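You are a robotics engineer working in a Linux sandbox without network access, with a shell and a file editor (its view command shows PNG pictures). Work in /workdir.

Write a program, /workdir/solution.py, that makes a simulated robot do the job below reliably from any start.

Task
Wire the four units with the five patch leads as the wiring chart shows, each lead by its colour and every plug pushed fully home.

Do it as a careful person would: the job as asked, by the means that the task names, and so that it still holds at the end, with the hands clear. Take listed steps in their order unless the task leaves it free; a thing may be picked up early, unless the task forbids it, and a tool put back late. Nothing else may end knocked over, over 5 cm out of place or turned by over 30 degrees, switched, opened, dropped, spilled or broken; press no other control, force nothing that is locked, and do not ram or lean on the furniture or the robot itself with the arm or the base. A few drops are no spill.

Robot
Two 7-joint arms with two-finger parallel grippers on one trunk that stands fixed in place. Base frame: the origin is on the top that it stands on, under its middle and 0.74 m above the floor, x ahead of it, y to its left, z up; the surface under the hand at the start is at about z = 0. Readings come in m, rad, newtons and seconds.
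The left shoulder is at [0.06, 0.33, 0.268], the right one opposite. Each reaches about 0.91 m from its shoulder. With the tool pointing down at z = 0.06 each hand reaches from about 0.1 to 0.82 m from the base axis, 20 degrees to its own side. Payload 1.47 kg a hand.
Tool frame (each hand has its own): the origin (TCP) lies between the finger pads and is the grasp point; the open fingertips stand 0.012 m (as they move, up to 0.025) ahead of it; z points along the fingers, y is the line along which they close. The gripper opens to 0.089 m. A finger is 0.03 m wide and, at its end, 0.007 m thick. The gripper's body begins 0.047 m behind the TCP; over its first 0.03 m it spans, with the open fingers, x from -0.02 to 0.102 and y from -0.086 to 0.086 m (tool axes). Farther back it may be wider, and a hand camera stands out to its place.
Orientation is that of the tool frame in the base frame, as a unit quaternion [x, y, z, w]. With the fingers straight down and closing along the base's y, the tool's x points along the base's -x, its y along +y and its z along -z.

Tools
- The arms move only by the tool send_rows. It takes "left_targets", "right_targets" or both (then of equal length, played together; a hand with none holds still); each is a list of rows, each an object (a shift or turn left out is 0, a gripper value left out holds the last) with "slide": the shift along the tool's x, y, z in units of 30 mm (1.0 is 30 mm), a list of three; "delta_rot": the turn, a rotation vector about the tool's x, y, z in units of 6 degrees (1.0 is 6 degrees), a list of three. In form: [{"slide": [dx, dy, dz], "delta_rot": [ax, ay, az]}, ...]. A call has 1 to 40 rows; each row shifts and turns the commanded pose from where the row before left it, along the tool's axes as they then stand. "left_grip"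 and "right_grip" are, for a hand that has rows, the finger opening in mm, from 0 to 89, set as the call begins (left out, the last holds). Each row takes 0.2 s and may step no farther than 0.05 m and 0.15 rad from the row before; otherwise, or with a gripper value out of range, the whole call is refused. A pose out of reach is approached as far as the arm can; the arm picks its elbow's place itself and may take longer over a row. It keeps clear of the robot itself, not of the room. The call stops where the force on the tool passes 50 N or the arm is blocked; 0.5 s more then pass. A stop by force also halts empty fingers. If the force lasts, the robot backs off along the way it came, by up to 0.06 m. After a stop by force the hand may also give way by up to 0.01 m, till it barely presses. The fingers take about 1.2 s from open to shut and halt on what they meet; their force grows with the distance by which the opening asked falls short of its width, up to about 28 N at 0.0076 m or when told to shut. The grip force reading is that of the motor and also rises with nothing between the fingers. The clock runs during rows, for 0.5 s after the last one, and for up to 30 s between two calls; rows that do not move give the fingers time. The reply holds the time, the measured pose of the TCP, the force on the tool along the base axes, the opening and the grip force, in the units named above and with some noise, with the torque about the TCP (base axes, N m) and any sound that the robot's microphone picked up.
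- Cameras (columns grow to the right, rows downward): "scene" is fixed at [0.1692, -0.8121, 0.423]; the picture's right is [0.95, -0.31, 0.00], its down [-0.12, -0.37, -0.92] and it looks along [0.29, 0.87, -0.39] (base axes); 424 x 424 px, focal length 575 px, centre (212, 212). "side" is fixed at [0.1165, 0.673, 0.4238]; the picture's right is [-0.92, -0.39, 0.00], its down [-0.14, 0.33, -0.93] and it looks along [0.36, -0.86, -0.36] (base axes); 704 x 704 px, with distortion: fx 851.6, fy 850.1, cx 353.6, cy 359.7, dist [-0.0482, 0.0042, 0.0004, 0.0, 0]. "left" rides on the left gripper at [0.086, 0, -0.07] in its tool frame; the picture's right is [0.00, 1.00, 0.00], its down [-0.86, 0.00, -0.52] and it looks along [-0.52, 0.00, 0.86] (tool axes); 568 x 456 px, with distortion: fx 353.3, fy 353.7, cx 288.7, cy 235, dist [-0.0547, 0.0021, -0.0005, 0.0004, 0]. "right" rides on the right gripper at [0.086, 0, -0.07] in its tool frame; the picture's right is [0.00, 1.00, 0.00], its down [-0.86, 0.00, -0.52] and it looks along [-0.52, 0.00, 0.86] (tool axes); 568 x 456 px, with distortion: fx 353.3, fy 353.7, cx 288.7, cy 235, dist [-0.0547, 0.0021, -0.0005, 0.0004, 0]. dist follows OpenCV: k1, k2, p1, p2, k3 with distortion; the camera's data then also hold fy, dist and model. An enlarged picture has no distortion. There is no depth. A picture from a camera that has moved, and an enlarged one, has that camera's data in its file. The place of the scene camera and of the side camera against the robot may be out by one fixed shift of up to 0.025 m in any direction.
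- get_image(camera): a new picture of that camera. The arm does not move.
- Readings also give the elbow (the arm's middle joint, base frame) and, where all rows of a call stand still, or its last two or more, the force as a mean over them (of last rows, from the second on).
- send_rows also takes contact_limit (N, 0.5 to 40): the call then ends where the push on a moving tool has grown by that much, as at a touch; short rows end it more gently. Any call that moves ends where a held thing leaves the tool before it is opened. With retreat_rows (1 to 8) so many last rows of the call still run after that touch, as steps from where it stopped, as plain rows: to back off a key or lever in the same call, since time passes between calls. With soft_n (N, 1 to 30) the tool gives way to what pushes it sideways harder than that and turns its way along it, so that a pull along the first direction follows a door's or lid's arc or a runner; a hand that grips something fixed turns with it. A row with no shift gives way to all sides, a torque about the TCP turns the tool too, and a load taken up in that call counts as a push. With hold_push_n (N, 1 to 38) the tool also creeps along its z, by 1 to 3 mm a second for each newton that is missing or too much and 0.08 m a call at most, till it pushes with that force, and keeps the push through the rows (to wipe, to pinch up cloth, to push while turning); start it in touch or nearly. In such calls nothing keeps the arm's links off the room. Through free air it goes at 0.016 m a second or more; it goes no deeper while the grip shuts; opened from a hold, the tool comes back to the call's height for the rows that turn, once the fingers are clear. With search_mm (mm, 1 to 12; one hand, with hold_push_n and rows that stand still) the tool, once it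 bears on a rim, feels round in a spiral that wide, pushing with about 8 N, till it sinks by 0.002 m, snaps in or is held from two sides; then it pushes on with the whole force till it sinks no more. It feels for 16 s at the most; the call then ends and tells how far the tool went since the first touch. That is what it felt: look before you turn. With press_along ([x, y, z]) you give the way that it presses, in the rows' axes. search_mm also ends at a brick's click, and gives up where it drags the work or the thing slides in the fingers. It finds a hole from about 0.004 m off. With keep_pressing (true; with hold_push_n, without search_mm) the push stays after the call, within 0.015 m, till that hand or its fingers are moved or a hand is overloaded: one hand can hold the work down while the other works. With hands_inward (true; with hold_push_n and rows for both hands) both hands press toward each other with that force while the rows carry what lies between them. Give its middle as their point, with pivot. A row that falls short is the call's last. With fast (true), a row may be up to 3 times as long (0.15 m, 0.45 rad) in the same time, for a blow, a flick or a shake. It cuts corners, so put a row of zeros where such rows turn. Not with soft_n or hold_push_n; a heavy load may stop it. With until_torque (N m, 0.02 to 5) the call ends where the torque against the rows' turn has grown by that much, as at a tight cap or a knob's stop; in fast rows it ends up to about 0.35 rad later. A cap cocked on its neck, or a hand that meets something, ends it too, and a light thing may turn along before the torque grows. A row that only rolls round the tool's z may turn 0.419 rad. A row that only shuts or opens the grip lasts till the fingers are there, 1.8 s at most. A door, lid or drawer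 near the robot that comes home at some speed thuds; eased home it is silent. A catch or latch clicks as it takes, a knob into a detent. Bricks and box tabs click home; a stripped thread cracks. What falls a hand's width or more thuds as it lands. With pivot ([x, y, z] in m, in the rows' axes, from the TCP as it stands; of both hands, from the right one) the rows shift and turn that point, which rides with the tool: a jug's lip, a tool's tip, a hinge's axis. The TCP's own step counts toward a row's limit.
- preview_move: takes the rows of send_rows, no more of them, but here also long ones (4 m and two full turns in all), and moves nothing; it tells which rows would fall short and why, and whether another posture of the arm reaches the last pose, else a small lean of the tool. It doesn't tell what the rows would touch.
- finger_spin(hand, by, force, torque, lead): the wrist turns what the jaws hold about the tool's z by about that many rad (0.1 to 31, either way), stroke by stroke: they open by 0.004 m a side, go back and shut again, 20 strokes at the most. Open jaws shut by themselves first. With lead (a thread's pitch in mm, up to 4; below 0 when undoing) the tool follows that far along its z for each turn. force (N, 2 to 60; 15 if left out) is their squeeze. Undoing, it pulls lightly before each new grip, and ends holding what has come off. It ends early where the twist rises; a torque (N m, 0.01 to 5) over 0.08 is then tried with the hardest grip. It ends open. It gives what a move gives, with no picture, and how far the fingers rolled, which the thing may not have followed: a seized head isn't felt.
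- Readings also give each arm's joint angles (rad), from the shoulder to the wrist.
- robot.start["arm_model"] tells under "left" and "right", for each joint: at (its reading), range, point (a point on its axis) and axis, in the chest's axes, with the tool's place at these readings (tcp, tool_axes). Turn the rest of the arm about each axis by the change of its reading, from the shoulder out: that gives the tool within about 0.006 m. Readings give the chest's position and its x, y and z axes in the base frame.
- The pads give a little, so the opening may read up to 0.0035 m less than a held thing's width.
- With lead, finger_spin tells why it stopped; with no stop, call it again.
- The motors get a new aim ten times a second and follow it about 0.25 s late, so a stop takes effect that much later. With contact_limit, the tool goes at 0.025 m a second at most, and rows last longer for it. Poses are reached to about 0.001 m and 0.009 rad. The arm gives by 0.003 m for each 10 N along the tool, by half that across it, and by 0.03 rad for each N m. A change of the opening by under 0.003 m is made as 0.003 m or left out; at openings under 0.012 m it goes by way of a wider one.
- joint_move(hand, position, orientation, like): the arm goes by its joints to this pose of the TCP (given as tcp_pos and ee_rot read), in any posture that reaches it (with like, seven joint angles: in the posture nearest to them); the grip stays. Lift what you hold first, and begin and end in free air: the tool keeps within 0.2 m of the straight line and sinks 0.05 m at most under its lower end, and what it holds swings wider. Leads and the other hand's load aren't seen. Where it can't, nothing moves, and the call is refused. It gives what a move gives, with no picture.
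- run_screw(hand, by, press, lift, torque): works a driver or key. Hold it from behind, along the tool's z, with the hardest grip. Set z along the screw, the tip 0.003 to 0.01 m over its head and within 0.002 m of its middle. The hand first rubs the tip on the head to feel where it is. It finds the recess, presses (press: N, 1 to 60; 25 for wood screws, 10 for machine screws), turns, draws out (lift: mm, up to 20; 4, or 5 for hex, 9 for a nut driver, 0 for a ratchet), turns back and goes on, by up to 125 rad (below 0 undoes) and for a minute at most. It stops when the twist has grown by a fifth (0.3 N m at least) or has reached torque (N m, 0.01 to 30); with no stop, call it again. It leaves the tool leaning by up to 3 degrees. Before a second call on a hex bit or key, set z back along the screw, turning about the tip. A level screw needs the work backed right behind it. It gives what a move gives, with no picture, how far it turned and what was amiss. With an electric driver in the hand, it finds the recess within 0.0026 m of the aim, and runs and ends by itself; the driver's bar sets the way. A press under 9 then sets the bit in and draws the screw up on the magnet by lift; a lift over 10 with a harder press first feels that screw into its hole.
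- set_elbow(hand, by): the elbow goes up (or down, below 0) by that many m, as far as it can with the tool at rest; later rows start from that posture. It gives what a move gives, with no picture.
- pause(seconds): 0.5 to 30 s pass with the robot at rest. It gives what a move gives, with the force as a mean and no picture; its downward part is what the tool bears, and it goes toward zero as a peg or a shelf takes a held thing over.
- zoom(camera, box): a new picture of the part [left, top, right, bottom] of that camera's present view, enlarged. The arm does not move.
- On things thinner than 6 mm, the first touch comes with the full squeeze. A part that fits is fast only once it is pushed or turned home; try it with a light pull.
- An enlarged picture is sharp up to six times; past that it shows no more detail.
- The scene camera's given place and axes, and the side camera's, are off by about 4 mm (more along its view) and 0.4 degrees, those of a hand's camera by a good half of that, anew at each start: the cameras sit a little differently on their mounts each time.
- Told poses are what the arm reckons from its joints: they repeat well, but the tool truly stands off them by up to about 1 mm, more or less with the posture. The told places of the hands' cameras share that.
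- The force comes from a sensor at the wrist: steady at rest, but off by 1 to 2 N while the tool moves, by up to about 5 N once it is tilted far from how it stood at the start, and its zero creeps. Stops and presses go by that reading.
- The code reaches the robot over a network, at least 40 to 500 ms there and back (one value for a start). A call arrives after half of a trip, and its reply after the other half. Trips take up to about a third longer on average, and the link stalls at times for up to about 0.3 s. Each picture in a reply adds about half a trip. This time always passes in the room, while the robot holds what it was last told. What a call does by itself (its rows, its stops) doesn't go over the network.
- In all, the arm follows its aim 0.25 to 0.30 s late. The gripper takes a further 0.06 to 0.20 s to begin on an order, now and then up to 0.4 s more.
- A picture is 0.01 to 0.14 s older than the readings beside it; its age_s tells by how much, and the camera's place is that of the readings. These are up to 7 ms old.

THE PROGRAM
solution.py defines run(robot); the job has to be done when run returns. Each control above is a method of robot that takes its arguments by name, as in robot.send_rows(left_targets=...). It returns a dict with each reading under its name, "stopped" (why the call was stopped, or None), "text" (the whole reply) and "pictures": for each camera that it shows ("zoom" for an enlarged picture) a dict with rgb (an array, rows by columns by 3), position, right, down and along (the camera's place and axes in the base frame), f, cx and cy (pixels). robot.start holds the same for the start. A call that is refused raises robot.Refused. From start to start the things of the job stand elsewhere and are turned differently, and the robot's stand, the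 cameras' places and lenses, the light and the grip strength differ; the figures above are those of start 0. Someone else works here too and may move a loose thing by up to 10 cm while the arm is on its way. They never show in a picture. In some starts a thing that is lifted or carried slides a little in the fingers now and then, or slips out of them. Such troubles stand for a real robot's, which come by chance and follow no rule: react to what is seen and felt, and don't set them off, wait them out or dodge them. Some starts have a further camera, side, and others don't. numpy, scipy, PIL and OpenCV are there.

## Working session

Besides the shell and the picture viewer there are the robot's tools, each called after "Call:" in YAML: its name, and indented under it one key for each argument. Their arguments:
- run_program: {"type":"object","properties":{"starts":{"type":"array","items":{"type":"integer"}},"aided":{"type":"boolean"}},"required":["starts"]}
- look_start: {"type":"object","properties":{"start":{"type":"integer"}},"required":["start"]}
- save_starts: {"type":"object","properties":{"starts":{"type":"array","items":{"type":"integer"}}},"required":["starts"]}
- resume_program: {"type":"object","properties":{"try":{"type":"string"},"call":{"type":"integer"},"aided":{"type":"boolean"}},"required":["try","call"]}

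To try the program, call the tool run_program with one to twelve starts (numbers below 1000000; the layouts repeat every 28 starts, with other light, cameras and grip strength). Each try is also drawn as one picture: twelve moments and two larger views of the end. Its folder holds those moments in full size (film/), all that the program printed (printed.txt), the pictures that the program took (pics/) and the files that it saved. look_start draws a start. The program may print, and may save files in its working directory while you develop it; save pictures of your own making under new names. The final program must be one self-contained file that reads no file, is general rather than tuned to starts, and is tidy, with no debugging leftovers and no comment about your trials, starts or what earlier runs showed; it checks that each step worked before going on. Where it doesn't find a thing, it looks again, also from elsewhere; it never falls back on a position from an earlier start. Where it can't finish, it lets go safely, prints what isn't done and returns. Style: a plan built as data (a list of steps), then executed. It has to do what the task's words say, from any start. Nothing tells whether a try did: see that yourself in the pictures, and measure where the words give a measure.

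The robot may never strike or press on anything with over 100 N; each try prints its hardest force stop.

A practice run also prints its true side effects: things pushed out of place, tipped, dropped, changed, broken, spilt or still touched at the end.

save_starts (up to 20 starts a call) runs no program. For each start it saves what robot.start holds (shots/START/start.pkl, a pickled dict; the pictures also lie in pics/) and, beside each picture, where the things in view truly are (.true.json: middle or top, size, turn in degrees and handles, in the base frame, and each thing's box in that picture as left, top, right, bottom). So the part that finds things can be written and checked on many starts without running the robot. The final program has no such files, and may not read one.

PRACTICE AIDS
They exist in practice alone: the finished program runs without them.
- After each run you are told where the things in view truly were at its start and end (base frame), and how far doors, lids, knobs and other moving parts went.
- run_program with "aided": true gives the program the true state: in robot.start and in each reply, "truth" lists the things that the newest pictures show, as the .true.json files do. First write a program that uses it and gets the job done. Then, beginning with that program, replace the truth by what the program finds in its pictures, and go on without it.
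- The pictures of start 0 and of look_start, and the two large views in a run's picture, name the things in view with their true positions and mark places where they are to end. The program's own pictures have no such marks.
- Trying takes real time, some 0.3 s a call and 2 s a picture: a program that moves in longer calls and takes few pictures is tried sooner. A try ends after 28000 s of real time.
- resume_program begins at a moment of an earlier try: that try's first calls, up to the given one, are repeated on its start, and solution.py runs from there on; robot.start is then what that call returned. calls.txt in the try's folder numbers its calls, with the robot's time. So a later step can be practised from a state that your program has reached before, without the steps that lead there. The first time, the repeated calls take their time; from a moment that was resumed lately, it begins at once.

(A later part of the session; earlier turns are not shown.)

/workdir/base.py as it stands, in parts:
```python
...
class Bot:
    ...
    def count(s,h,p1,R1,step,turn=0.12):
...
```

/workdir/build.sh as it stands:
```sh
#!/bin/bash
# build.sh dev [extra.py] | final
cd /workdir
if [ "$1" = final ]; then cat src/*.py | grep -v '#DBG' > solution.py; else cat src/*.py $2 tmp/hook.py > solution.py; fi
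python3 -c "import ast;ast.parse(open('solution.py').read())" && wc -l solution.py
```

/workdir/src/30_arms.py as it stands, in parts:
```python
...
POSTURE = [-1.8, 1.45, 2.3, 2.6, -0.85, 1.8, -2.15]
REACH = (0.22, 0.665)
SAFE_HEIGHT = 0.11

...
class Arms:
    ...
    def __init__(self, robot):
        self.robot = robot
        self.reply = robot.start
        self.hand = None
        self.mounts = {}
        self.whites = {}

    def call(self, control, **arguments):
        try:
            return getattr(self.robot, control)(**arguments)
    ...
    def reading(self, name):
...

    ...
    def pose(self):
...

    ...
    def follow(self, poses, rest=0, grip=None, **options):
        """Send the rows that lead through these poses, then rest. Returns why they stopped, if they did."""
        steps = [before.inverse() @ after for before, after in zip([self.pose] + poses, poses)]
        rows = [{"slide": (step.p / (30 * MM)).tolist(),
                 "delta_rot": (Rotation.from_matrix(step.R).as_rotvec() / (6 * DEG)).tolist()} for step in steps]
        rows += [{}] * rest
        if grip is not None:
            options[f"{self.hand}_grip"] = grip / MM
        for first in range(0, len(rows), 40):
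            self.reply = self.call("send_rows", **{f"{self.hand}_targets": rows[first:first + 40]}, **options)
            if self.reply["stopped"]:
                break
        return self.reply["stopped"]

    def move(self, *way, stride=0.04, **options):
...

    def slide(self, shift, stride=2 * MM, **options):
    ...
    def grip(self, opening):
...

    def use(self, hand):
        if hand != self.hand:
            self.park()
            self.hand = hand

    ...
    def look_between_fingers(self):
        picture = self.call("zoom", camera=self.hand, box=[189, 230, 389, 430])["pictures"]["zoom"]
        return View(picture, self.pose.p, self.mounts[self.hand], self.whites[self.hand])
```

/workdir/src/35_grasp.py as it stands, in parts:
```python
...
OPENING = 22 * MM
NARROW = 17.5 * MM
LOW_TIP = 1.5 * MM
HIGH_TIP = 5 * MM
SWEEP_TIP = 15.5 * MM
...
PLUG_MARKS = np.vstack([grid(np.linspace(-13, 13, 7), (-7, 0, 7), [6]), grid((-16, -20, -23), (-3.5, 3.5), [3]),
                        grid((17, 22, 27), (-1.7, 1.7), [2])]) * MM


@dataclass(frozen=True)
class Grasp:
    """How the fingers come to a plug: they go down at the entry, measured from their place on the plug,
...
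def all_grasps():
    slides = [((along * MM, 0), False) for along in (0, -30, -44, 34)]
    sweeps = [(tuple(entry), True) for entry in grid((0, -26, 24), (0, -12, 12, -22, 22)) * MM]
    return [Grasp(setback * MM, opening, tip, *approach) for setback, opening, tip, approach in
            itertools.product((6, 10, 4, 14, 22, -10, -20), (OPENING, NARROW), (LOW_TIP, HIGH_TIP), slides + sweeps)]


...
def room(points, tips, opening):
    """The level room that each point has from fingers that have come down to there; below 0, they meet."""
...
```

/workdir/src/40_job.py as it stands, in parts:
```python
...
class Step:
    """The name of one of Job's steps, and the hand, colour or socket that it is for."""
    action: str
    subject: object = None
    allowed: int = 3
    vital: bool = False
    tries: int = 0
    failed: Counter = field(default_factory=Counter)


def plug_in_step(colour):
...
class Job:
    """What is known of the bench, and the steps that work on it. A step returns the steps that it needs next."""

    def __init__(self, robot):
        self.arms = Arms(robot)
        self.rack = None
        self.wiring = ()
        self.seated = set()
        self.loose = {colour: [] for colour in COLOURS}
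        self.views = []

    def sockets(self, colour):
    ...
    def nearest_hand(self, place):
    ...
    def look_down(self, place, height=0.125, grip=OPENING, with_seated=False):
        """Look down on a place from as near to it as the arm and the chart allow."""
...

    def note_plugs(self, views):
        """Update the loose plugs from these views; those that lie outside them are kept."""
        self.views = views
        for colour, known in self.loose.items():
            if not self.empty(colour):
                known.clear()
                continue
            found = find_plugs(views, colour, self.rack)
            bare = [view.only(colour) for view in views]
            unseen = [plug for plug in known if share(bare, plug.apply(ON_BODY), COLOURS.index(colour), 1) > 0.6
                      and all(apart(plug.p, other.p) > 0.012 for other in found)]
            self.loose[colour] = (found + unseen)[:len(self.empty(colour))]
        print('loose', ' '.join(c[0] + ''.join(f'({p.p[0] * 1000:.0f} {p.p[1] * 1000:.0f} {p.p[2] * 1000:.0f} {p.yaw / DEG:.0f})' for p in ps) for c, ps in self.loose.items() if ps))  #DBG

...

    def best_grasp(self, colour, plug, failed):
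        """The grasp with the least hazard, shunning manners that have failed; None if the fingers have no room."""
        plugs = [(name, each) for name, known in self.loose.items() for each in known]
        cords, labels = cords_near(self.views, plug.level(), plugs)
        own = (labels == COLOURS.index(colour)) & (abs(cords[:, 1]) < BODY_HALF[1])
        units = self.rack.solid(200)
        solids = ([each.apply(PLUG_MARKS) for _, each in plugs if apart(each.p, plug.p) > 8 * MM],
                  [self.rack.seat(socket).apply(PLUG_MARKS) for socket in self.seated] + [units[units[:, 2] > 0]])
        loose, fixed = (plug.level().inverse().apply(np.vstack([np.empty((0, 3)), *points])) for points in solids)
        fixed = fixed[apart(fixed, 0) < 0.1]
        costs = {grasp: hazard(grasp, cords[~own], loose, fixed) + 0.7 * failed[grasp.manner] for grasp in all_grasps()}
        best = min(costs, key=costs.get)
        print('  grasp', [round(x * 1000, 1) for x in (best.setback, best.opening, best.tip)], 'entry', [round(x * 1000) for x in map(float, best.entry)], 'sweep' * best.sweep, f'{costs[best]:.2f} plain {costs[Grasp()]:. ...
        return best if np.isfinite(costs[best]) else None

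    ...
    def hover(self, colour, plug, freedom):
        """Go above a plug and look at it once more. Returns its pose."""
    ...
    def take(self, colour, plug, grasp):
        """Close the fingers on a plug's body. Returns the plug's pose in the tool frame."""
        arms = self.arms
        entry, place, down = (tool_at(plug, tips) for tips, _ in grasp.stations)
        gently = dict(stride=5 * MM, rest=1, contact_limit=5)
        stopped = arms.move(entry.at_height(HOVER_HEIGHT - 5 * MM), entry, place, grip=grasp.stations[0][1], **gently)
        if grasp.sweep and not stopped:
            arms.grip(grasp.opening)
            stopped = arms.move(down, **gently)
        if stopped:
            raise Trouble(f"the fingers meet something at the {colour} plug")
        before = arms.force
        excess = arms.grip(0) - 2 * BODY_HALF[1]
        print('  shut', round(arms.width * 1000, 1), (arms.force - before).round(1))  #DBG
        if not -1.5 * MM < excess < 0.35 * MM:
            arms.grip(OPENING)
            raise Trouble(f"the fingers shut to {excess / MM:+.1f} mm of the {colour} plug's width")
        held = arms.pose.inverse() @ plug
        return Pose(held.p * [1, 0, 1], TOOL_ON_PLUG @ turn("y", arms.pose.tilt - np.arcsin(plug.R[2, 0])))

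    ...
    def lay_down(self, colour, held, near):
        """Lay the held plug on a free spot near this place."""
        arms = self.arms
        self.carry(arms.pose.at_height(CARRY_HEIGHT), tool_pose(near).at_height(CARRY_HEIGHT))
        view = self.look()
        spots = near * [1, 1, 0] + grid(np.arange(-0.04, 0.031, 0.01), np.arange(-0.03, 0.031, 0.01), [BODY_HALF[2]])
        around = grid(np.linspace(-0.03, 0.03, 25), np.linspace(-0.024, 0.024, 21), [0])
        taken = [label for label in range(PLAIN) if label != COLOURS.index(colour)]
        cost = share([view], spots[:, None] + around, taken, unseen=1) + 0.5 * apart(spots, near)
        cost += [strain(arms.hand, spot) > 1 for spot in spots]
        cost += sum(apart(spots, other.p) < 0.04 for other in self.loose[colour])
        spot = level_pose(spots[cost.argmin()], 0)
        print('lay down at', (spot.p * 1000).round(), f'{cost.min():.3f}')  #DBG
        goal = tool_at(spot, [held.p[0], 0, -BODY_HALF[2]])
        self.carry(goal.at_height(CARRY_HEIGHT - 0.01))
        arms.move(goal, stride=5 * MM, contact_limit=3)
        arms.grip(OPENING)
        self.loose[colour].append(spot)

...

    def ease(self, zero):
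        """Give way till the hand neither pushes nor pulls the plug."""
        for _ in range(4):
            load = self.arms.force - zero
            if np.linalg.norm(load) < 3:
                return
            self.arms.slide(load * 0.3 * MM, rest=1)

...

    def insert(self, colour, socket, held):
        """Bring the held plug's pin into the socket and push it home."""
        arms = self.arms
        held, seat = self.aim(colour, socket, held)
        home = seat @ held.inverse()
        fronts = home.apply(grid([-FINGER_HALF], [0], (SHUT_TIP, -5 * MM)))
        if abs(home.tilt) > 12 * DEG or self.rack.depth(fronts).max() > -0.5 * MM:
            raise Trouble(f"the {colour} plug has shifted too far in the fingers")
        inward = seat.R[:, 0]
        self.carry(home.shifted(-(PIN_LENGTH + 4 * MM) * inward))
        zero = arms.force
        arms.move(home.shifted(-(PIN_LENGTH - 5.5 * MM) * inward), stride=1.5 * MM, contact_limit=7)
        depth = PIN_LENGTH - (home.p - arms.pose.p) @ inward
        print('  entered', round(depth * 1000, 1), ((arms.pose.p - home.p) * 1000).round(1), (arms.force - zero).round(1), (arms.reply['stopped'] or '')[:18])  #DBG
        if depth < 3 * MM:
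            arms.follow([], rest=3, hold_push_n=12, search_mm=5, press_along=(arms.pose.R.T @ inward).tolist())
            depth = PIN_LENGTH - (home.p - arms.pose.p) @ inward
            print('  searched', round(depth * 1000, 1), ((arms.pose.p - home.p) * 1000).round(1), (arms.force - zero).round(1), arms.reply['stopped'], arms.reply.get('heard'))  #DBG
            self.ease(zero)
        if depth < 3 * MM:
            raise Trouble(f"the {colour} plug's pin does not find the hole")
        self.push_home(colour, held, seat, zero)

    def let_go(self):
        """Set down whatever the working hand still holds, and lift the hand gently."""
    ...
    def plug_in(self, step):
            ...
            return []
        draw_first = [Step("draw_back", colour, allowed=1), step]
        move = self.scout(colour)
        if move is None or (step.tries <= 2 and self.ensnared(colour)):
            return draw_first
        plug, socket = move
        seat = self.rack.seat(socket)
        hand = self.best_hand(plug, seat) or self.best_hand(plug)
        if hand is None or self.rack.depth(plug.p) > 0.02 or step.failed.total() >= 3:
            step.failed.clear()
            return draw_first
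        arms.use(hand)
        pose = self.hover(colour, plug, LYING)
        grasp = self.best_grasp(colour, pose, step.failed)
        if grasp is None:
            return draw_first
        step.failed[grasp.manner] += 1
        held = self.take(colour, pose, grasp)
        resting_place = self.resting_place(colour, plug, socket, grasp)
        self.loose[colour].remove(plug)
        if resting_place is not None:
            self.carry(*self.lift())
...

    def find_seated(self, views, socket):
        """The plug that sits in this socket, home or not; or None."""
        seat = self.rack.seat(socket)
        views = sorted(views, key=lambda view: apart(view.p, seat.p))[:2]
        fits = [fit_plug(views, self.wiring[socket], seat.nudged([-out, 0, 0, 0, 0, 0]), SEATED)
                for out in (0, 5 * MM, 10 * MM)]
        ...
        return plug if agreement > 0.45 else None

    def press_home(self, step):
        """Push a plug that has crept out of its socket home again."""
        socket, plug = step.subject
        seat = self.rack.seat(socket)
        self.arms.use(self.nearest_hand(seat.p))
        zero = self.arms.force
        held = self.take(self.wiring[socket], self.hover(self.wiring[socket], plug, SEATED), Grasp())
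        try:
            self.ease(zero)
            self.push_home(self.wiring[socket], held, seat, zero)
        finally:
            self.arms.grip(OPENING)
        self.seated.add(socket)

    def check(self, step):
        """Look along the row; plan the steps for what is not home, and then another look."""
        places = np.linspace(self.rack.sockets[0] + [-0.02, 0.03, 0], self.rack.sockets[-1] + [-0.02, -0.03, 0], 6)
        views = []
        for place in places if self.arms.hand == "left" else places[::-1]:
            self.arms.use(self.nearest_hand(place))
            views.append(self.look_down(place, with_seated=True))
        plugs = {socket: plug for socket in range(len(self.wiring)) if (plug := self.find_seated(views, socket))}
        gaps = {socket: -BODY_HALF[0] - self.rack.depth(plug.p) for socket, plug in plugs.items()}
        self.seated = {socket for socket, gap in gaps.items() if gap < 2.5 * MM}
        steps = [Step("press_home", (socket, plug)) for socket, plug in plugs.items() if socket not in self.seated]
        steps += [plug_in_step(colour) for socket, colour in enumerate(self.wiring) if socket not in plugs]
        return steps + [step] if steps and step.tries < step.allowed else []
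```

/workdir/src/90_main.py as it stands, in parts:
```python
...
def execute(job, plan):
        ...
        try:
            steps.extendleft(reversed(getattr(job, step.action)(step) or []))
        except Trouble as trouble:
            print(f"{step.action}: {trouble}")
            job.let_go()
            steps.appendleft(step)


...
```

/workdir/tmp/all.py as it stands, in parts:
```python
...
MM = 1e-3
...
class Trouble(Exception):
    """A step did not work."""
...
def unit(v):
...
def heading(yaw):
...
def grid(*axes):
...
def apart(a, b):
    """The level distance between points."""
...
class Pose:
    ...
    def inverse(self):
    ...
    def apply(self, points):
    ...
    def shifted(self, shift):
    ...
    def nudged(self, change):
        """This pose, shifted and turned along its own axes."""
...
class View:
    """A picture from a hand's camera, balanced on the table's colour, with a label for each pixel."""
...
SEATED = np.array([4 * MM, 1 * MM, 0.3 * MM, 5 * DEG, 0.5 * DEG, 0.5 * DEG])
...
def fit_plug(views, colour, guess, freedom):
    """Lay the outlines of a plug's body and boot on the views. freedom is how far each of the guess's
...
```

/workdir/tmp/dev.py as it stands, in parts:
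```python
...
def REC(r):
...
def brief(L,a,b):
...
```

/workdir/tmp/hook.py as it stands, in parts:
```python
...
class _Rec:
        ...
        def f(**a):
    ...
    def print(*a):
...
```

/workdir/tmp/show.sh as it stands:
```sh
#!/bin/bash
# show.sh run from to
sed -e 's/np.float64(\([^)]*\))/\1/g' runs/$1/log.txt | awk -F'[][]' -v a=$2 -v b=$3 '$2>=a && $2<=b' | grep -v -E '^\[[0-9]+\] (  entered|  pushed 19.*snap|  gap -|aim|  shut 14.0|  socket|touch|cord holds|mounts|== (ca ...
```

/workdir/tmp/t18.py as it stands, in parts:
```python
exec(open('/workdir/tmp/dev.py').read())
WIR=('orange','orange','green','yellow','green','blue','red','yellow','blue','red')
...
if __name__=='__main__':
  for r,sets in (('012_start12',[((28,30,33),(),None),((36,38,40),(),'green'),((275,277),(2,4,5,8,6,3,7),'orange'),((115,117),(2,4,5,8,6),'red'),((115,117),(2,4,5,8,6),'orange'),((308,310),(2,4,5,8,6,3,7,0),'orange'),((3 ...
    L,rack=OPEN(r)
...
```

View /workdir/tmp/a.png

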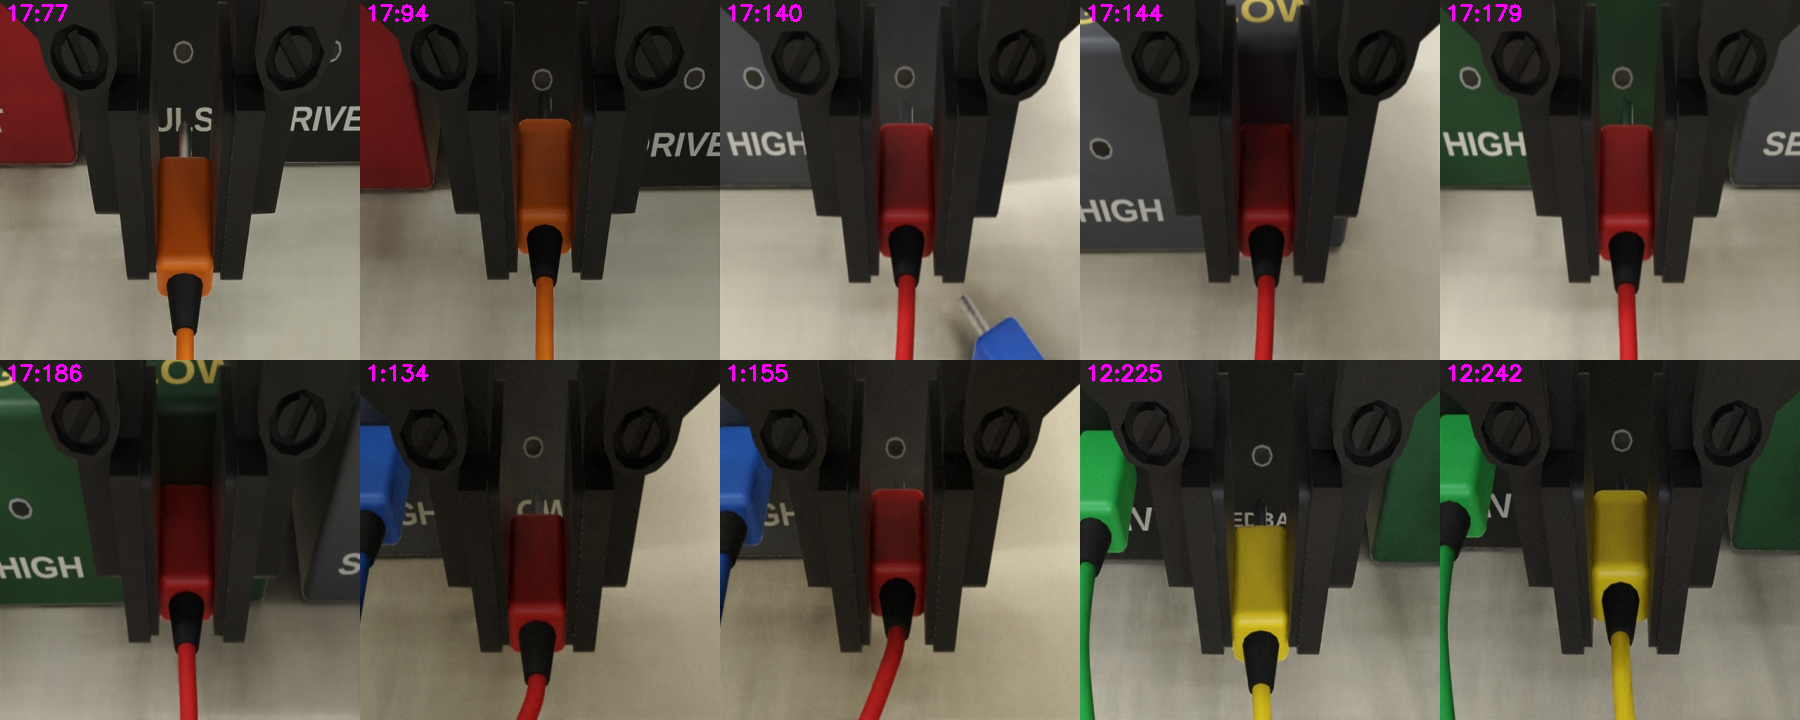

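```bash
cd /workdir; cat > tmp/t20.py <<'E'
exec(open('/workdir/tmp/dev.py').read())
from collections import Counter
for r in ('014_start1','014_start3','014_start12','014_start17','012_start1','012_start3','012_start12','012_start17'):
    L=REC(r)
    print(r,Counter(repr(rep.get('heard')) for n,a,rep in L if isinstance(rep,dict)))
L=REC('014_start17'); brief(L,141,146); brief(L,182,187)
print(L[143][2].keys())
E
python3 tmp/t20.py | cut -c1-250
```

```text
014_start1 Counter({'None': 287, "'snap'": 10, "'thud'": 1})
014_start3 Counter({'None': 359, "'snap'": 9})
014_start12 Counter({'None': 256, "'snap'": 10})
014_start17 Counter({'None': 322, "'snap'": 12, "'pop'": 2, "'thud'": 2})Traceback (most recent call last):
  File "/workdir/tmp/t20.py", line 4, in <module>
    L=REC(r)
  File "<string>", line 27, in REC
FileNotFoundError: [Errno 2] No such file or directory: '/workdir/runs/012_start1/rec.pkl'
```

```bash
cd /workdir; cat > tmp/t20.py <<'E'
exec(open('/workdir/tmp/dev.py').read())
for r in ('014_start1','014_start17'):
    L=REC(r)
    for i,(n,a,rep) in enumerate(L):
        if isinstance(rep,dict) and rep.get('heard') in ('thud','pop'):
            print(r); brief(L,i-1,i+1)
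print([k for k in L[144][2].keys()])
E
python3 tmp/t20.py | cut -c1-250; tmp/show.sh 014_start17 250 292
```

```text
014_start1
141 300.8 {'right_targets': 3, 'contact_limit': 8} [ 329.7 -283.9  109.8] yaw -0.3 tilt 0.3 F [0.2, 0.1, -0.6] w 21.9  
142 302.4 {'right_targets': 5, 'right_grip': 22.0} [ 367.3 -344.   124.6] yaw -0.3 tilt -15.1 F [0.2, -0.1, -0.3] w 21.9 thud 
143 get_image {'camera': 'right'}
014_start17
144 zoom {'camera': 'right', 'box': [189, 230, 389, 430]}
145 340.2 {'right_targets': 15} [ 412.7 -283.9   57.9] yaw -0.0 tilt -0.8 F [0.0, -0.2, 0.0] w 14.0 pop 
146 346.8 {'right_targets': 9, 'contact_limit': 5} [ 336.7 -283.3  109. ] yaw -0.1 tilt 0.2 F [-0.4, -0.6, -0.2] w 14.0  
014_start17
186 zoom {'camera': 'right', 'box': [189, 230, 389, 430]}
187 435.6 {'right_targets': 15} [ 413.1 -130.9   57.9] yaw -0.1 tilt -3.9 F [0.1, -0.1, -0.1] w 14.0 pop 
188 441.9 {'right_targets': 9, 'contact_limit': 5} [ 336.2 -132.5  109.6] yaw 0.2 tilt 0.1 F [0.3, 0.0, -0.1] w 14.0  
014_start17
193 453.6 {'right_targets': 3, 'contact_limit': 8} [ 330.2 -131.7  109.7] yaw -0.2 tilt 0.1 F [0.2, -0.1, -0.2] w 21.8  
194 455.4 {'right_targets': 5, 'right_grip': 22.0} [367.8 -71.5 125.4] yaw -0.2 tilt -14.9 F [-0.4, -0.3, -0.4] w 21.8 thud 
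195 get_image {'camera': 'right'}
014_start17
259 613.1 {'left_targets': 1, 'left_grip': 22.0} [224.  -50.5  26.4] yaw 0.2 tilt -0.1 F [0.1, -0.3, -0.4] w 21.8  
260 616.9 {'left_targets': 15, 'left_grip': 22.0} [479.4 241.6 123.2] yaw -0.0 tilt -15.2 F [0.2, -0.5, -0.4] w 21.8 thud 
261 get_image {'camera': 'left'}
['stopped', 'text', '2.22 times; it has an f, cx and cy of its own', 'pictures']
[251] take yellow [431.  246.1   6.4] -34 pitch 2 again [0.7 0.2 0. ] 1.00
[251]   grasp [6.0, 22.0, 1.5] entry [0, 0]  0.00 plain 0.00
[256] lay down at [230. -51.   7.] 0.000
[259] == plug_in yellow 2 613.1
[263] loose y(230 -51 7 -0)
[272] loose y(298 -5 6 -24)(298 181 7 32)
[276] loose y(299 -4 5 -24)(298 181 7 34)
[278] take yellow [298.6  -4.2   4.8] -24 pitch 2 again [ 0.2 -0.5  0. ] 1.00
[278]   grasp [6.0, 22.0, 5.0] entry [0, 0]  0.03 plain 0.10
[283] lay down at [230. -51.   7.] 0.000
[286] == plug_in yellow 3 665.6
[290] loose y(275 -33 7 -40)(298 181 6 31)
[292] take yellow [298.3 181.5   6.2] 31 pitch 2 again [-0.3  0.9  0. ] 0.96
[292]   grasp [14.0, 22.0, 5.0] entry [0, 0]  0.14 plain 1.90
```

```bash
cd /workdir; cp -r src tmp/src_v2; python3 - <<'E'
import re
def sub(f,a,b,n=1):
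    s=open(f).read(); assert s.count(a)>=1,(f,a); assert n!=1 or s.count(a)==1,(f,a,s.count(a)); open(f,'w').write(s.replace(a,b))
A='src/30_arms.py'; G='src/35_grasp.py'; J='src/40_job.py'; M='src/90_main.py'
sub(A,"""        self.whites = {}

""","""        self.whites = {}
        self.snaps = 0

""")
sub(A,"""rows[first:first + 40]}, **options)
""","""rows[first:first + 40]}, **options)
            self.snaps += "snap" in (self.reply.get("heard") or "")
""")
sub(A,"""    def use(self, hand):
        if hand != self.hand:
""","""    def use(self, hand):
        \"\"\"Make this the working hand. One whose joints have run up to their limits starts afresh from its side.\"\"\"
        if hand != self.hand or abs(self.reading("joint angles")[::2]).max() > ROLL_LIMIT:
""")
sub(A,"REACH = (0.22, 0.665)\n","ROLL_LIMIT = 2.97\nREACH = (0.22, 0.665)\n")
sub(A,"""        return View(picture, self.pose.p, self.mounts[self.hand], self.whites[self.hand])

""","""        return View(picture, self.pose.p, self.mounts[self.hand], self.whites[self.hand])
""")
sub(G,"NARROW = 17.5 * MM\n","NARROW = 17.5 * MM\nWIDE = 50 * MM\n")
sub(G,"""(-1.7, 1.7), [2])]) * MM
""","""(-1.7, 1.7), [2])]) * MM
STIFF_CORD = grid((-27, -31, -35, -39), (-2, 2), [0]) * MM
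""")
sub(G,"for along in (0, -30, -44, 34)]","for along in (0, 34)]")

sub(J,"""    tries: int = 0
    failed:""","""    tries: int = 0
    troubles: int = 0
    failed:""")
sub(J,"        self.seated = set()\n","        self.seated = {}\n")
sub(J,'''    """What is known of the bench, and the steps that work on it. A step returns the steps that it needs next."""
''','''    """What is known of the bench, and the steps that work on it. A step returns the steps that it needs next.
    seated tells for each filled socket which hand saw its plug at home, and at what depth."""
''')
sub(J,'''    def best_grasp(self, colour, plug, failed):
        """The grasp with the least hazard, shunning manners that have failed; None if the fingers have no room."""
''','''    def best_grasp(self, colour, plug, failed, limit):
        """The grasp with the least hazard, shunning manners that have failed; None if that is over the limit."""
''')
sub(J,"""        solids = ([each.apply(PLUG_MARKS) for _, each in plugs if apart(each.p, plug.p) > 8 * MM],
                  [self.rack.seat(socket).apply(PLUG_MARKS) for socket in self.seated] + [units[units[:, 2] > 0]])
""","""        seated = [self.rack.seat(socket).apply(marks) for socket in self.seated for marks in (PLUG_MARKS, STIFF_CORD)]
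        solids = ([each.apply(PLUG_MARKS) for _, each in plugs if apart(each.p, plug.p) > 8 * MM],
                  seated + [units[units[:, 2] > 0]])
""")
sub(J,"return best if np.isfinite(costs[best]) else None","return best if costs[best] < limit else None")
sub(J,"np.linspace(-0.024, 0.024, 21)","np.linspace(-0.034, 0.034, 29)")
sub(J,"""        arms.move(goal, stride=5 * MM, contact_limit=3)
        arms.grip(OPENING)
""","""        arms.move(goal, stride=5 * MM, contact_limit=3)
        arms.grip(WIDE)
""")
sub(J,"""contact_limit=3)
            arms.grip(OPENING)
""","""contact_limit=3)
            arms.grip(WIDE)
""")
s=open(J).read()
a=s.index("    def ease(self, zero):"); b=s.index("    def insert(self")
s=s[:a]+'''    def ease(self, wanted):
        """Give way, or lean, till the force on the hand is about the one wanted."""
        for _ in range(4):
            load = self.arms.force - wanted
            if np.linalg.norm(load) < 3:
                return
            self.arms.slide(load * 0.3 * MM, rest=1)

    def push_home(self, colour, home, zero):
        """Push the held plug, whose pin is in the hole, till it snaps in and its body meets the unit.
        home is where the tool should then stand, and zero the force that it felt in free air."""
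        arms = self.arms
        inward = heading(home.yaw)
        snaps = arms.snaps
        for push in (21, 26, 31):
            if arms.snaps == snaps:
                way = max((home.p - arms.pose.p) @ inward, 0) + push * 0.6 * MM
                arms.slide(way * inward, stride=1.5 * MM, contact_limit=max(2.0, push + (arms.force - zero) @ inward))
                print('  pushed', push, 'left', round((home.p - arms.pose.p) @ inward * 1000, 1), (arms.force - zero).round(1), arms.reply.get('heard'), (arms.reply['stopped'] or '')[:18])  #DBG
        for lean in (11, 1):
            self.ease(zero - lean * inward)
            print('  leant', lean, 'left', round((home.p - arms.pose.p) @ inward * 1000, 1), (arms.force - zero).round(1), arms.reply.get('heard'))  #DBG
        if arms.snaps == snaps and (home.p - arms.pose.p) @ inward > 2.5 * MM:
            raise Trouble(f"the {colour} plug does not go home")

'''+s[b:]
s=s.replace("        self.push_home(colour, held, seat, zero)\n\n    def let_go","""        self.push_home(colour, home, zero)

    def leave_seated(self, socket):
        \"\"\"Let go of a plug that is home, see that it stays, and note how deep it seems from there.\"\"\"
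        self.arms.grip(OPENING)
        plug = self.find_seated(socket)
        if plug is None:
            raise Trouble(f"the {self.wiring[socket]} plug has not stayed in its socket")
        self.seated[socket] = self.arms.hand, self.rack.depth(plug.p)

    def let_go""")
s=s.replace("""        arms.grip(OPENING)
        self.seated.add(socket)
        return []
""","""        self.leave_seated(socket)
        return []
""")
s=s.replace("""or step.failed.total() >= 3:
            step.failed.clear()
            return draw_first
""","""or step.troubles >= 3:
            step.failed.clear()
            return draw_first
""")
s=s.replace("self.best_grasp(colour, pose, step.failed)","self.best_grasp(colour, pose, step.failed, 1 + 0.5 * step.tries)")
a=s.index("    def find_seated(self")
s=s[:a]+'''    def press_home(self, step):
        """Push a plug that has crept out of its socket home again."""
        socket, plug = step.subject
        colour, seat, arms = self.wiring[socket], self.rack.seat(socket), self.arms
        arms.use(self.nearest_hand(seat.p))
        plug = self.hover(colour, plug, SEATED)
        zero = arms.force
        self.take(colour, plug, Grasp())
        try:
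            self.ease(zero)
            self.push_home(colour, arms.pose.shifted(seat.p - plug.p), zero)
        finally:
            arms.grip(OPENING)
        self.leave_seated(socket)

    def check(self, step):
        """See that each plug is as deep as when it went home; plan what is amiss, and then another check."""
        seated, self.seated, steps = self.seated, {}, []
        notes = [(socket, *seated.get(socket, (self.nearest_hand(place), np.inf)))
                 for socket, place in enumerate(self.rack.sockets)]
        for socket, hand, depth in sorted(notes, key=lambda note: note[1] != self.arms.hand):
            self.arms.use(hand)
            plug = self.find_seated(socket)
            if plug is None:
                steps.append(plug_in_step(self.wiring[socket]))
            elif self.rack.depth(plug.p) < depth - MM:
                steps.append(Step("press_home", (socket, plug)))
            else:
                self.seated[socket] = hand, depth
            print('  check', socket, hand, plug and round((self.rack.depth(plug.p) - depth) * 1000, 2))  #DBG
        return steps + [step] if steps and step.tries < step.allowed else []
'''
s=s.replace('''    def note_plugs(self, views):''','''    def find_seated(self, socket):
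        """The plug that sits in this socket, home or not; or None."""
        seat = self.rack.seat(socket)
        for aside in (0, 0.06, -0.06):
            view = self.look_down(seat.p + [0, aside, 0], with_seated=True)
            fits = [fit_plug([view], self.wiring[socket], seat.nudged([-out, 0, 0, 0, 0, 0]), SEATED)
                    for out in (0, 5 * MM, 10 * MM)]
            plug, agreement = max(fits, key=lambda fit: fit[1] - 20 * apart(fit[0].p, seat.p))
            print('  socket', socket, ((seat.inverse() @ plug).p * 1000).round(1), [round(f[1], 2) for f in fits])  #DBG
            if agreement > 0.45:
                return plug
        return None

    def note_plugs(self, views):''')
open(J,'w').write(s)
sub(M,"""(step) or []))
        except Trouble as trouble:
""","""(step) or []))
            step.troubles = 0
        except Trouble as trouble:
            step.troubles += 1
""")
E
grep -n "seated" src/*.py | grep -v DBG
```

```text
src/40_job.py:34:    seated tells for each filled socket which hand saw its plug at home, and at what depth."""
src/40_job.py:40:        self.seated = {}
src/40_job.py:48:        return [socket for socket in self.sockets(colour) if socket not in self.seated]
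src/40_job.py:68:    def look(self, with_seated=False):
src/40_job.py:69:        """A view without the units and, unless asked for, without the seated plugs."""
src/40_job.py:72:        for socket in () if with_seated else self.seated:
src/40_job.py:77:    def look_down(self, place, height=0.125, grip=OPENING, with_seated=False):
src/40_job.py:83:        return self.look(with_seated)
src/40_job.py:90:    def find_seated(self, socket):
src/40_job.py:94:            view = self.look_down(seat.p + [0, aside, 0], with_seated=True)
src/40_job.py:185:        """Whether a loose plug lies in the loop of a seated lead that it must not be hooked round."""
src/40_job.py:195:        seated = [self.rack.seat(socket).apply(marks) for socket in self.seated for marks in (PLUG_MARKS, STIFF_CORD)]
src/40_job.py:197:                  seated + [units[units[:, 2] > 0]])
src/40_job.py:351:    def leave_seated(self, socket):
src/40_job.py:354:        plug = self.find_seated(socket)
src/40_job.py:357:        self.seated[socket] = self.arms.hand, self.rack.depth(plug.p)
src/40_job.py:446:        self.leave_seated(socket)
src/40_job.py:497:        self.leave_seated(socket)
src/40_job.py:501:        seated, self.seated, steps = self.seated, {}, []
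src/40_job.py:502:        notes = [(socket, *seated.get(socket, (self.nearest_hand(place), np.inf)))
src/40_job.py:506:            plug = self.find_seated(socket)
src/40_job.py:512:                self.seated[socket] = hand, depth
src/90_main.py:48:        if socket not in job.seated:
```

```bash
cd /workdir; python3 - <<'E'
J='src/40_job.py'
s=open(J).read()
a=s.index("        seated, self.seated, steps =")
s=s[:a]+'''        notes = [(socket, *self.seated.get(socket, (self.nearest_hand(place), np.inf)))
                 for socket, place in enumerate(self.rack.sockets)]
        steps = []
        for socket, hand, depth in sorted(notes, key=lambda note: note[1] != self.arms.hand):
            self.arms.use(hand)
            plug = self.find_seated(socket)
            print('  check', socket, hand, plug and round((self.rack.depth(plug.p) - depth) * 1000, 2))  #DBG
            if plug is None or self.rack.depth(plug.p) < depth - MM:
                self.seated.pop(socket, None)
                steps.append(Step("press_home", (socket, plug)) if plug else plug_in_step(self.wiring[socket]))
        return steps + [step] if steps and step.tries < step.allowed else []
'''
s=s.replace("inward = heading(home.yaw)","inward = heading(self.rack.yaw)")
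open(J,'w').write(s)
E
cat > tmp/show.sh <<'E'
#!/bin/bash
# show.sh run from to [width]: the log without what is routine
sed -e 's/np.float64(\([^)]*\))/\1/g' runs/$1/log.txt | awk -F'[][]' -v a=$2 -v b=$3 '$2>=a && $2<=b' | grep -v -E '^\[[0-9]+\] (  entered|  pushed 21.*snap|  leant|aim|  shut 14.[01]|  socket|  check|  touch|mounts|== (calib|find|read))|plain 0.00' | cut -c1-${4:-230}
E
cat > tmp/sum.sh <<'E'
#!/bin/bash
# sum.sh run-prefix: only the unusual lines
for d in runs/$1*; do echo "## $d"; grep -E '^\[[0-9]+\] (order|plug_in:|draw|draw_back:|press_home|== press|== check|check:|lay down|Not done|OUT|Traceback|  searched|  pushed (26|31)|find_|calibrate:|read_chart:|real)|Error' $d/log.txt | cut -c1-${2:-150}; grep -E '  check' $d/log.txt | awk '{printf "%s ", $5}'; echo; done
E
chmod +x tmp/*.sh; ./build.sh dev
```

```text
1458 solution.py
```

Call:
run_program:
  starts: [14,23,2,26]

```text
start 14: the program ran to its end; ended at 644 s after 334 calls; force stops 0; side effects: none; picture: runs/015_start14/film.png
truly, at the start (base frame, m): orange patch lead middle [0.239, 0.088, 0.003]; orange patch plug middle [0.358, 0.091, 0.007], turned -105.0 degrees; orange patch plug middle [0.341, 0.027, 0.007], turned -105.0 degrees; green patch lead middle [0.308, -0.15, 0.003]; green patch plug middle [0.427, -0.148, 0.007], turned -105.0 degrees; green patch plug middle [0.409, -0.212, 0.007], turned -105.0 degrees; yellow patch lead middle [0.38, 0.273, 0.003]; yellow patch plug middle [0.498, 0.293, 0.007], turned -97.0 degrees; yellow patch plug middle [0.49, 0.227, 0.007], turned -97.0 degrees; blue patch lead middle [0.242, -0.344, 0.003]; blue patch plug middle [0.335, -0.27, 0.007], turned -68.0 degrees; blue patch plug middle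 [0.36, -0.331, 0.007], turned -68.0 degrees; red patch lead middle [0.305, -0.022, 0.003]; red patch plug middle [0.418, 0.019, 0.007], turned -88.0 degrees; red patch plug middle [0.42, -0.047, 0.007], turned -88.0 degrees; small parts carton middle [0.575, 0.258, 0.045], turned -88.0 degrees
truly, at the end (base frame, m): orange patch lead middle [0.338, 0.14, 0.018]; orange patch plug middle [0.45, 0.178, 0.036], turned -90.0 degrees; orange patch plug middle [0.45, 0.108, 0.036], turned -90.0 degrees; green patch lead middle [0.386, -0.052, 0.033]; green patch plug middle [0.45, 0.064, 0.036], turned -89.0 degrees; green patch plug middle [0.45, -0.044, 0.036], turned -90.0 degrees; yellow patch lead middle [0.349, -0.088, 0.023]; yellow patch plug middle [0.45, 0.02, 0.036], turned -90.0 degrees; yellow patch plug middle [0.451, -0.196, 0.036], turned -90.0 degrees; blue patch lead middle [0.342, -0.165, 0.017]; blue patch plug middle [0.45, -0.088, 0.036], turned -90.0 degrees; blue patch plug middle [0.451, -0.24, 0.036], turned -90.0 degrees; red patch lead middle [0.342, -0.21, 0.019]; red patch plug middle [0.45, -0.132, 0.036], turned -90.0 degrees; red patch plug middle [0.451, -0.284, 0.036], turned -90.0 degrees; brass thumb nut middle [0.297, 0.379, 0.009], turned -90.0 degrees
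[333]   check 3 left -0.17
[334] real 575 cpu 18 pictures 91

start 23: the program ran to its end; ended at 637 s after 346 calls; force stops 0; side effects: none; picture: runs/015_start23/film.png
truly, at the start (base frame, m): orange patch lead middle [0.288, 0.002, 0.004]; orange patch plug middle [0.391, 0.059, 0.007], turned -73.0 degrees; orange patch plug middle [0.404, 0.014, 0.007], turned -71.0 degrees; green patch lead middle [0.215, -0.155, 0.003]; green patch plug middle [0.329, -0.122, 0.007], turned -90.0 degrees; green patch plug middle [0.329, -0.188, 0.007], turned -90.0 degrees; yellow patch lead middle [0.379, 0.236, 0.003]; yellow patch plug middle [0.496, 0.256, 0.007], turned -96.0 degrees; yellow patch plug middle [0.489, 0.191, 0.007], turned -96.0 degrees; blue patch lead middle [0.257, -0.418, 0.003]; blue patch plug middle [0.349, -0.343, 0.007], turned -67.0 degrees; blue patch plug middle [0.375, -0.403, 0.007], turned -67.0 degrees; red patch lead middle [0.318, -0.063, 0.003]; red patch plug middle [0.433, -0.09, 0.007], turned -119.0 degrees; red patch plug middle [0.401, -0.149, 0.007], turned -120.0 degrees; wiring chart middle [0.642, -0.1, 0.148], turned -89.0 degrees
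truly, at the end (base frame, m): orange patch lead middle [0.338, 0.091, 0.018]; orange patch plug middle [0.45, 0.128, 0.036], turned -90.0 degrees; orange patch plug middle [0.45, 0.058, 0.036], turned -90.0 degrees; green patch lead middle [0.339, -0.039, 0.018]; green patch plug middle [0.45, 0.014, 0.036], turned -90.0 degrees; green patch plug middle [0.451, -0.094, 0.036], turned -90.0 degrees; yellow patch lead middle [0.349, -0.137, 0.021]; yellow patch plug middle [0.45, -0.03, 0.036], turned -90.0 degrees; yellow patch plug middle [0.451, -0.246, 0.036], turned -90.0 degrees; blue patch lead middle [0.342, -0.213, 0.018]; blue patch plug middle [0.45, -0.138, 0.036], turned -90.0 degrees; blue patch plug middle [0.451, -0.29, 0.036], turned -90.0 degrees; red patch lead middle [0.342, -0.258, 0.018]; red patch plug middle [0.451, -0.182, 0.036], turned -90.0 degrees; red patch plug middle [0.451, -0.334, 0.036], turned -90.0 degrees; brass thumb nut middle [0.305, 0.395, 0.009], turned -90.0 degrees
[345]   check 3 left 0.06
[346] real 539 cpu 18 pictures 97

start 2: the program ran to its end; ended at 723 s after 342 calls; force stops 0; side effects: none; picture: runs/015_start2/film.png
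truly, at the start (base frame, m): orange patch lead middle [0.27, 0.086, 0.003]; orange patch plug middle [0.388, 0.104, 0.007], turned -97.0 degrees; orange patch plug middle [0.379, 0.038, 0.007], turned -97.0 degrees; green patch lead middle [0.257, -0.233, 0.003]; green patch plug middle [0.347, -0.154, 0.007], turned -66.0 degrees; green patch plug middle [0.374, -0.214, 0.007], turned -67.0 degrees; yellow patch lead middle [0.376, 0.305, 0.003]; yellow patch plug middle [0.498, 0.302, 0.007], turned -113.0 degrees; yellow patch plug middle [0.472, 0.242, 0.007], turned -113.0 degrees; blue patch lead middle [0.292, -0.288, 0.005]; blue patch plug middle [0.41, -0.293, 0.007], turned -108.0 degrees; blue patch plug middle [0.391, -0.356, 0.007], turned -108.0 degrees; red patch lead middle [0.319, -0.164, 0.004]; red patch plug middle [0.419, -0.099, 0.007], turned -73.0 degrees; red patch plug middle [0.437, -0.162, 0.007], turned -73.0 degrees; small parts carton middle [0.575, 0.258, 0.045], turned -88.0 degrees
truly, at the end (base frame, m): orange patch lead middle [0.338, 0.141, 0.018]; orange patch plug middle [0.45, 0.178, 0.036], turned -90.0 degrees; orange patch plug middle [0.45, 0.108, 0.036], turned -90.0 degrees; green patch lead middle [0.339, 0.008, 0.017]; green patch plug middle [0.45, 0.064, 0.036], turned -90.0 degrees; green patch plug middle [0.45, -0.044, 0.036], turned -90.0 degrees; yellow patch lead middle [0.35, -0.09, 0.022]; yellow patch plug middle [0.45, 0.02, 0.036], turned -90.0 degrees; yellow patch plug middle [0.451, -0.196, 0.036], turned -90.0 degrees; blue patch lead middle [0.342, -0.165, 0.019]; blue patch plug middle [0.451, -0.088, 0.036], turned -90.0 degrees; blue patch plug middle [0.451, -0.24, 0.036], turned -90.0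 degrees; red patch lead middle [0.344, -0.197, 0.017]; red patch plug middle [0.451, -0.132, 0.036], turned -90.0 degrees; red patch plug middle [0.451, -0.284, 0.036], turned -90.0 degrees; brass thumb nut middle [0.297, 0.379, 0.009], turned -90.0 degrees
[341]   check 1 left 0.6
[342] real 657 cpu 17 pictures 96

start 26: the program ran to its end; ended at 1100 s after 600 calls; force stops 0; side effects: none; picture: runs/015_start26/film.png
truly, at the start (base frame, m): orange patch lead middle [0.299, 0.049, 0.003]; orange patch plug middle [0.405, 0.089, 0.007], turned -77.0 degrees; orange patch plug middle [0.419, 0.025, 0.007], turned -78.0 degrees; green patch lead middle [0.261, -0.121, 0.003]; green patch plug middle [0.38, -0.118, 0.007], turned -104.0 degrees; green patch plug middle [0.362, -0.182, 0.007], turned -105.0 degrees; yellow patch lead middle [0.319, 0.167, 0.003]; yellow patch plug middle [0.411, 0.242, 0.007], turned -67.0 degrees; yellow patch plug middle [0.437, 0.182, 0.007], turned -67.0 degrees; blue patch lead middle [0.265, -0.259, 0.003]; blue patch plug middle [0.379, -0.225, 0.007], turned -90.0 degrees; blue patch plug middle [0.379, -0.291, 0.007], turned -90.0 degrees; red patch lead middle [0.25, -0.051, 0.004]; red patch plug middle [0.344, 0.01, 0.007], turned -71.0 degrees; red patch plug middle [0.363, -0.016, 0.007], turned -61.0 degrees; small parts carton middle [0.575, 0.258, 0.045], turned -88.0 degrees
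truly, at the end (base frame, m): orange patch lead middle [0.338, 0.157, 0.018]; orange patch plug middle [0.45, 0.178, 0.036], turned -90.0 degrees; orange patch plug middle [0.449, 0.109, 0.036], turned -91.0 degrees; green patch lead middle [0.352, -0.027, 0.018]; green patch plug middle [0.45, 0.064, 0.036], turned -90.0 degrees; green patch plug middle [0.45, -0.044, 0.036], turned -90.0 degrees; yellow patch lead middle [0.318, 0.169, 0.003]; yellow patch plug middle [0.411, 0.242, 0.007], turned -67.0 degrees; yellow patch plug middle [0.437, 0.182, 0.007], turned -67.0 degrees; blue patch lead middle [0.347, -0.143, 0.018]; blue patch plug middle [0.451, -0.088, 0.036], turned -90.0 degrees; blue patch plug middle [0.451, -0.24, 0.036], turned -91.0 degrees; red patch lead middle [0.355, -0.173, 0.025]; red patch plug middle [0.451, -0.132, 0.036], turned -90.0 degrees; red patch plug middle [0.451, -0.284, 0.036], turned -90.0 degrees; brass thumb nut middle [0.297, 0.379, 0.009], turned -90.0 degrees
[600] OUT OF TIME
[600] real 1008 cpu 26 pictures 159
```

```bash
cd /workdir; tmp/sum.sh 015 | head -120
```

```text
## runs/015_start14
[39] order orange green blue red yellow gr=2.6 br=0.1 over ['or']
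[179] draw red [228. -25.   2.] [250. -25.   2.] [-110.   -0.    0.] right
[219]   pushed 26 left -0.7 [-0.2 -0.8 -0.1] snap stopped in row 12 
[235] draw yellow [305. 279.   2.] [327. 279.   2.] [-110. -129.    0.] left
[257] lay down at [231. -49.   7.] 0.000
[278]   searched 9.6 [-4.4 -0.5  1.6] [-1.4 -0.2  0.4] stopped in row 3 (left hand): it sank and bears again, or is held from two sides; the commanded
[312] == check  1 618.5
[334] real 575 cpu 18 pictures 91
-0.06 -0.34 -0.21 -0.28 -0.66 -0.16 -0.17 -0.22 -0.11 -0.17 
## runs/015_start2
[39] order red orange blue green yellow rb=0.9 rg=1.2 bg=1.0 over ['rg', 'bg']
[136] draw blue [ 216. -274.    2.] [ 266. -286.    2.] [-110.  136.    0.] left
[139] draw_back: the left hand did not get to [ 0.27 -0.29  0.06]: it fell short
[153] lay down at [ 356. -302.    7.] 0.005
[259] lay down at [230. -51.   7.] 0.000
[320] == check  1 691.0
[342] real 657 cpu 17 pictures 96
-0.19 -0.42 0.29 -0.44 0.22 -0.36 -0.03 -0.71 0.33 0.6 
## runs/015_start23
[39] order orange red green blue yellow rg=0.9 rb=0.5 over ['or']
[146] draw green [ 148. -157.    2.] [ 170. -157.    2.] [-50.  98.   0.] left
[250] draw yellow [303. 240.   2.] [325. 240.   2.] [-110.  -90.    0.] left
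[273] lay down at [ 230. -100.    7.] 0.000
[324] == check  1 613.5
[346] real 539 cpu 18 pictures 97
0.28 0.17 -0.08 -0.11 0.03 -0.12 -0.15 0.39 0.19 0.06 
## runs/015_start26
[39] order blue red orange green yellow bg=0.8 rg=0.9 oy=2.0 over ['rg']
[206]   searched 10.6 [-3.4  0.   1. ] [-1.2 -0.9  0.3] stopped in row 3 (right hand): it sank and bears again, or is held from two sides; the command
[208]   pushed 26 left -2.7 [-23.1  -6.5   5.2] snap 
[226] draw yellow [244. 155.   2.] [290. 159.   2.] [-110.   -9.    0.] right
[242] draw yellow [244. 154.   2.] [286. 158.   2.] [-110.   -8.    0.] right
[259] draw yellow [244. 154.   2.] [286. 162.   2.] [-110.  -12.    0.] right
[275] draw yellow [244. 155.   2.] [286. 163.   2.] [-110.  -13.    0.] right
[291] draw yellow [244. 155.   2.] [286. 163.   2.] [-110.  -13.    0.] right
[307] draw yellow [244. 154.   2.] [286. 162.   2.] [-110.  -12.    0.] right
[323] draw yellow [244. 155.   2.] [286. 163.   2.] [-110.  -13.    0.] right
[340] draw yellow [244. 154.   2.] [286. 162.   2.] [-110.  -12.    0.] right
[356] draw yellow [244. 154.   2.] [286. 162.   2.] [-110.  -12.    0.] right
[372] draw yellow [245. 155.   2.] [283. 163.   2.] [-110.  -13.    0.] right
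[389] draw yellow [244. 154.   2.] [282. 162.   2.] [-110.  -12.    0.] right
[406] draw yellow [244. 154.   2.] [282. 162.   2.] [-110.  -12.    0.] right
[423] draw yellow [244. 155.   2.] [282. 163.   2.] [-110.  -13.    0.] right
[440] draw yellow [244. 154.   2.] [282. 162.   2.] [-110.  -12.    0.] right
[456] draw yellow [243. 154.   2.] [281. 162.   2.] [-110.  -12.    0.] right
[473] draw yellow [244. 155.   2.] [282. 163.   2.] [-110.  -13.    0.] right
[489] draw yellow [244. 155.   2.] [282. 163.   2.] [-110.  -13.    0.] right
[506] draw yellow [243. 155.   2.] [281. 163.   2.] [-110.  -13.    0.] right
[514] == check  1 963.7
[552] draw yellow [244. 155.   2.] [282. 163.   2.] [-110.  -13.    0.] right
[568] draw yellow [244. 155.   2.] [282. 163.   2.] [-110.  -13.    0.] right
[584] draw yellow [244. 155.   2.] [282. 163.   2.] [-110.  -13.    0.] right
[600] OUT OF TIME
[600] real 1008 cpu 26 pictures 159
None 0.51 0.31 0.11 None -0.06 0.27 -0.12 -1.36 -0.06 
```

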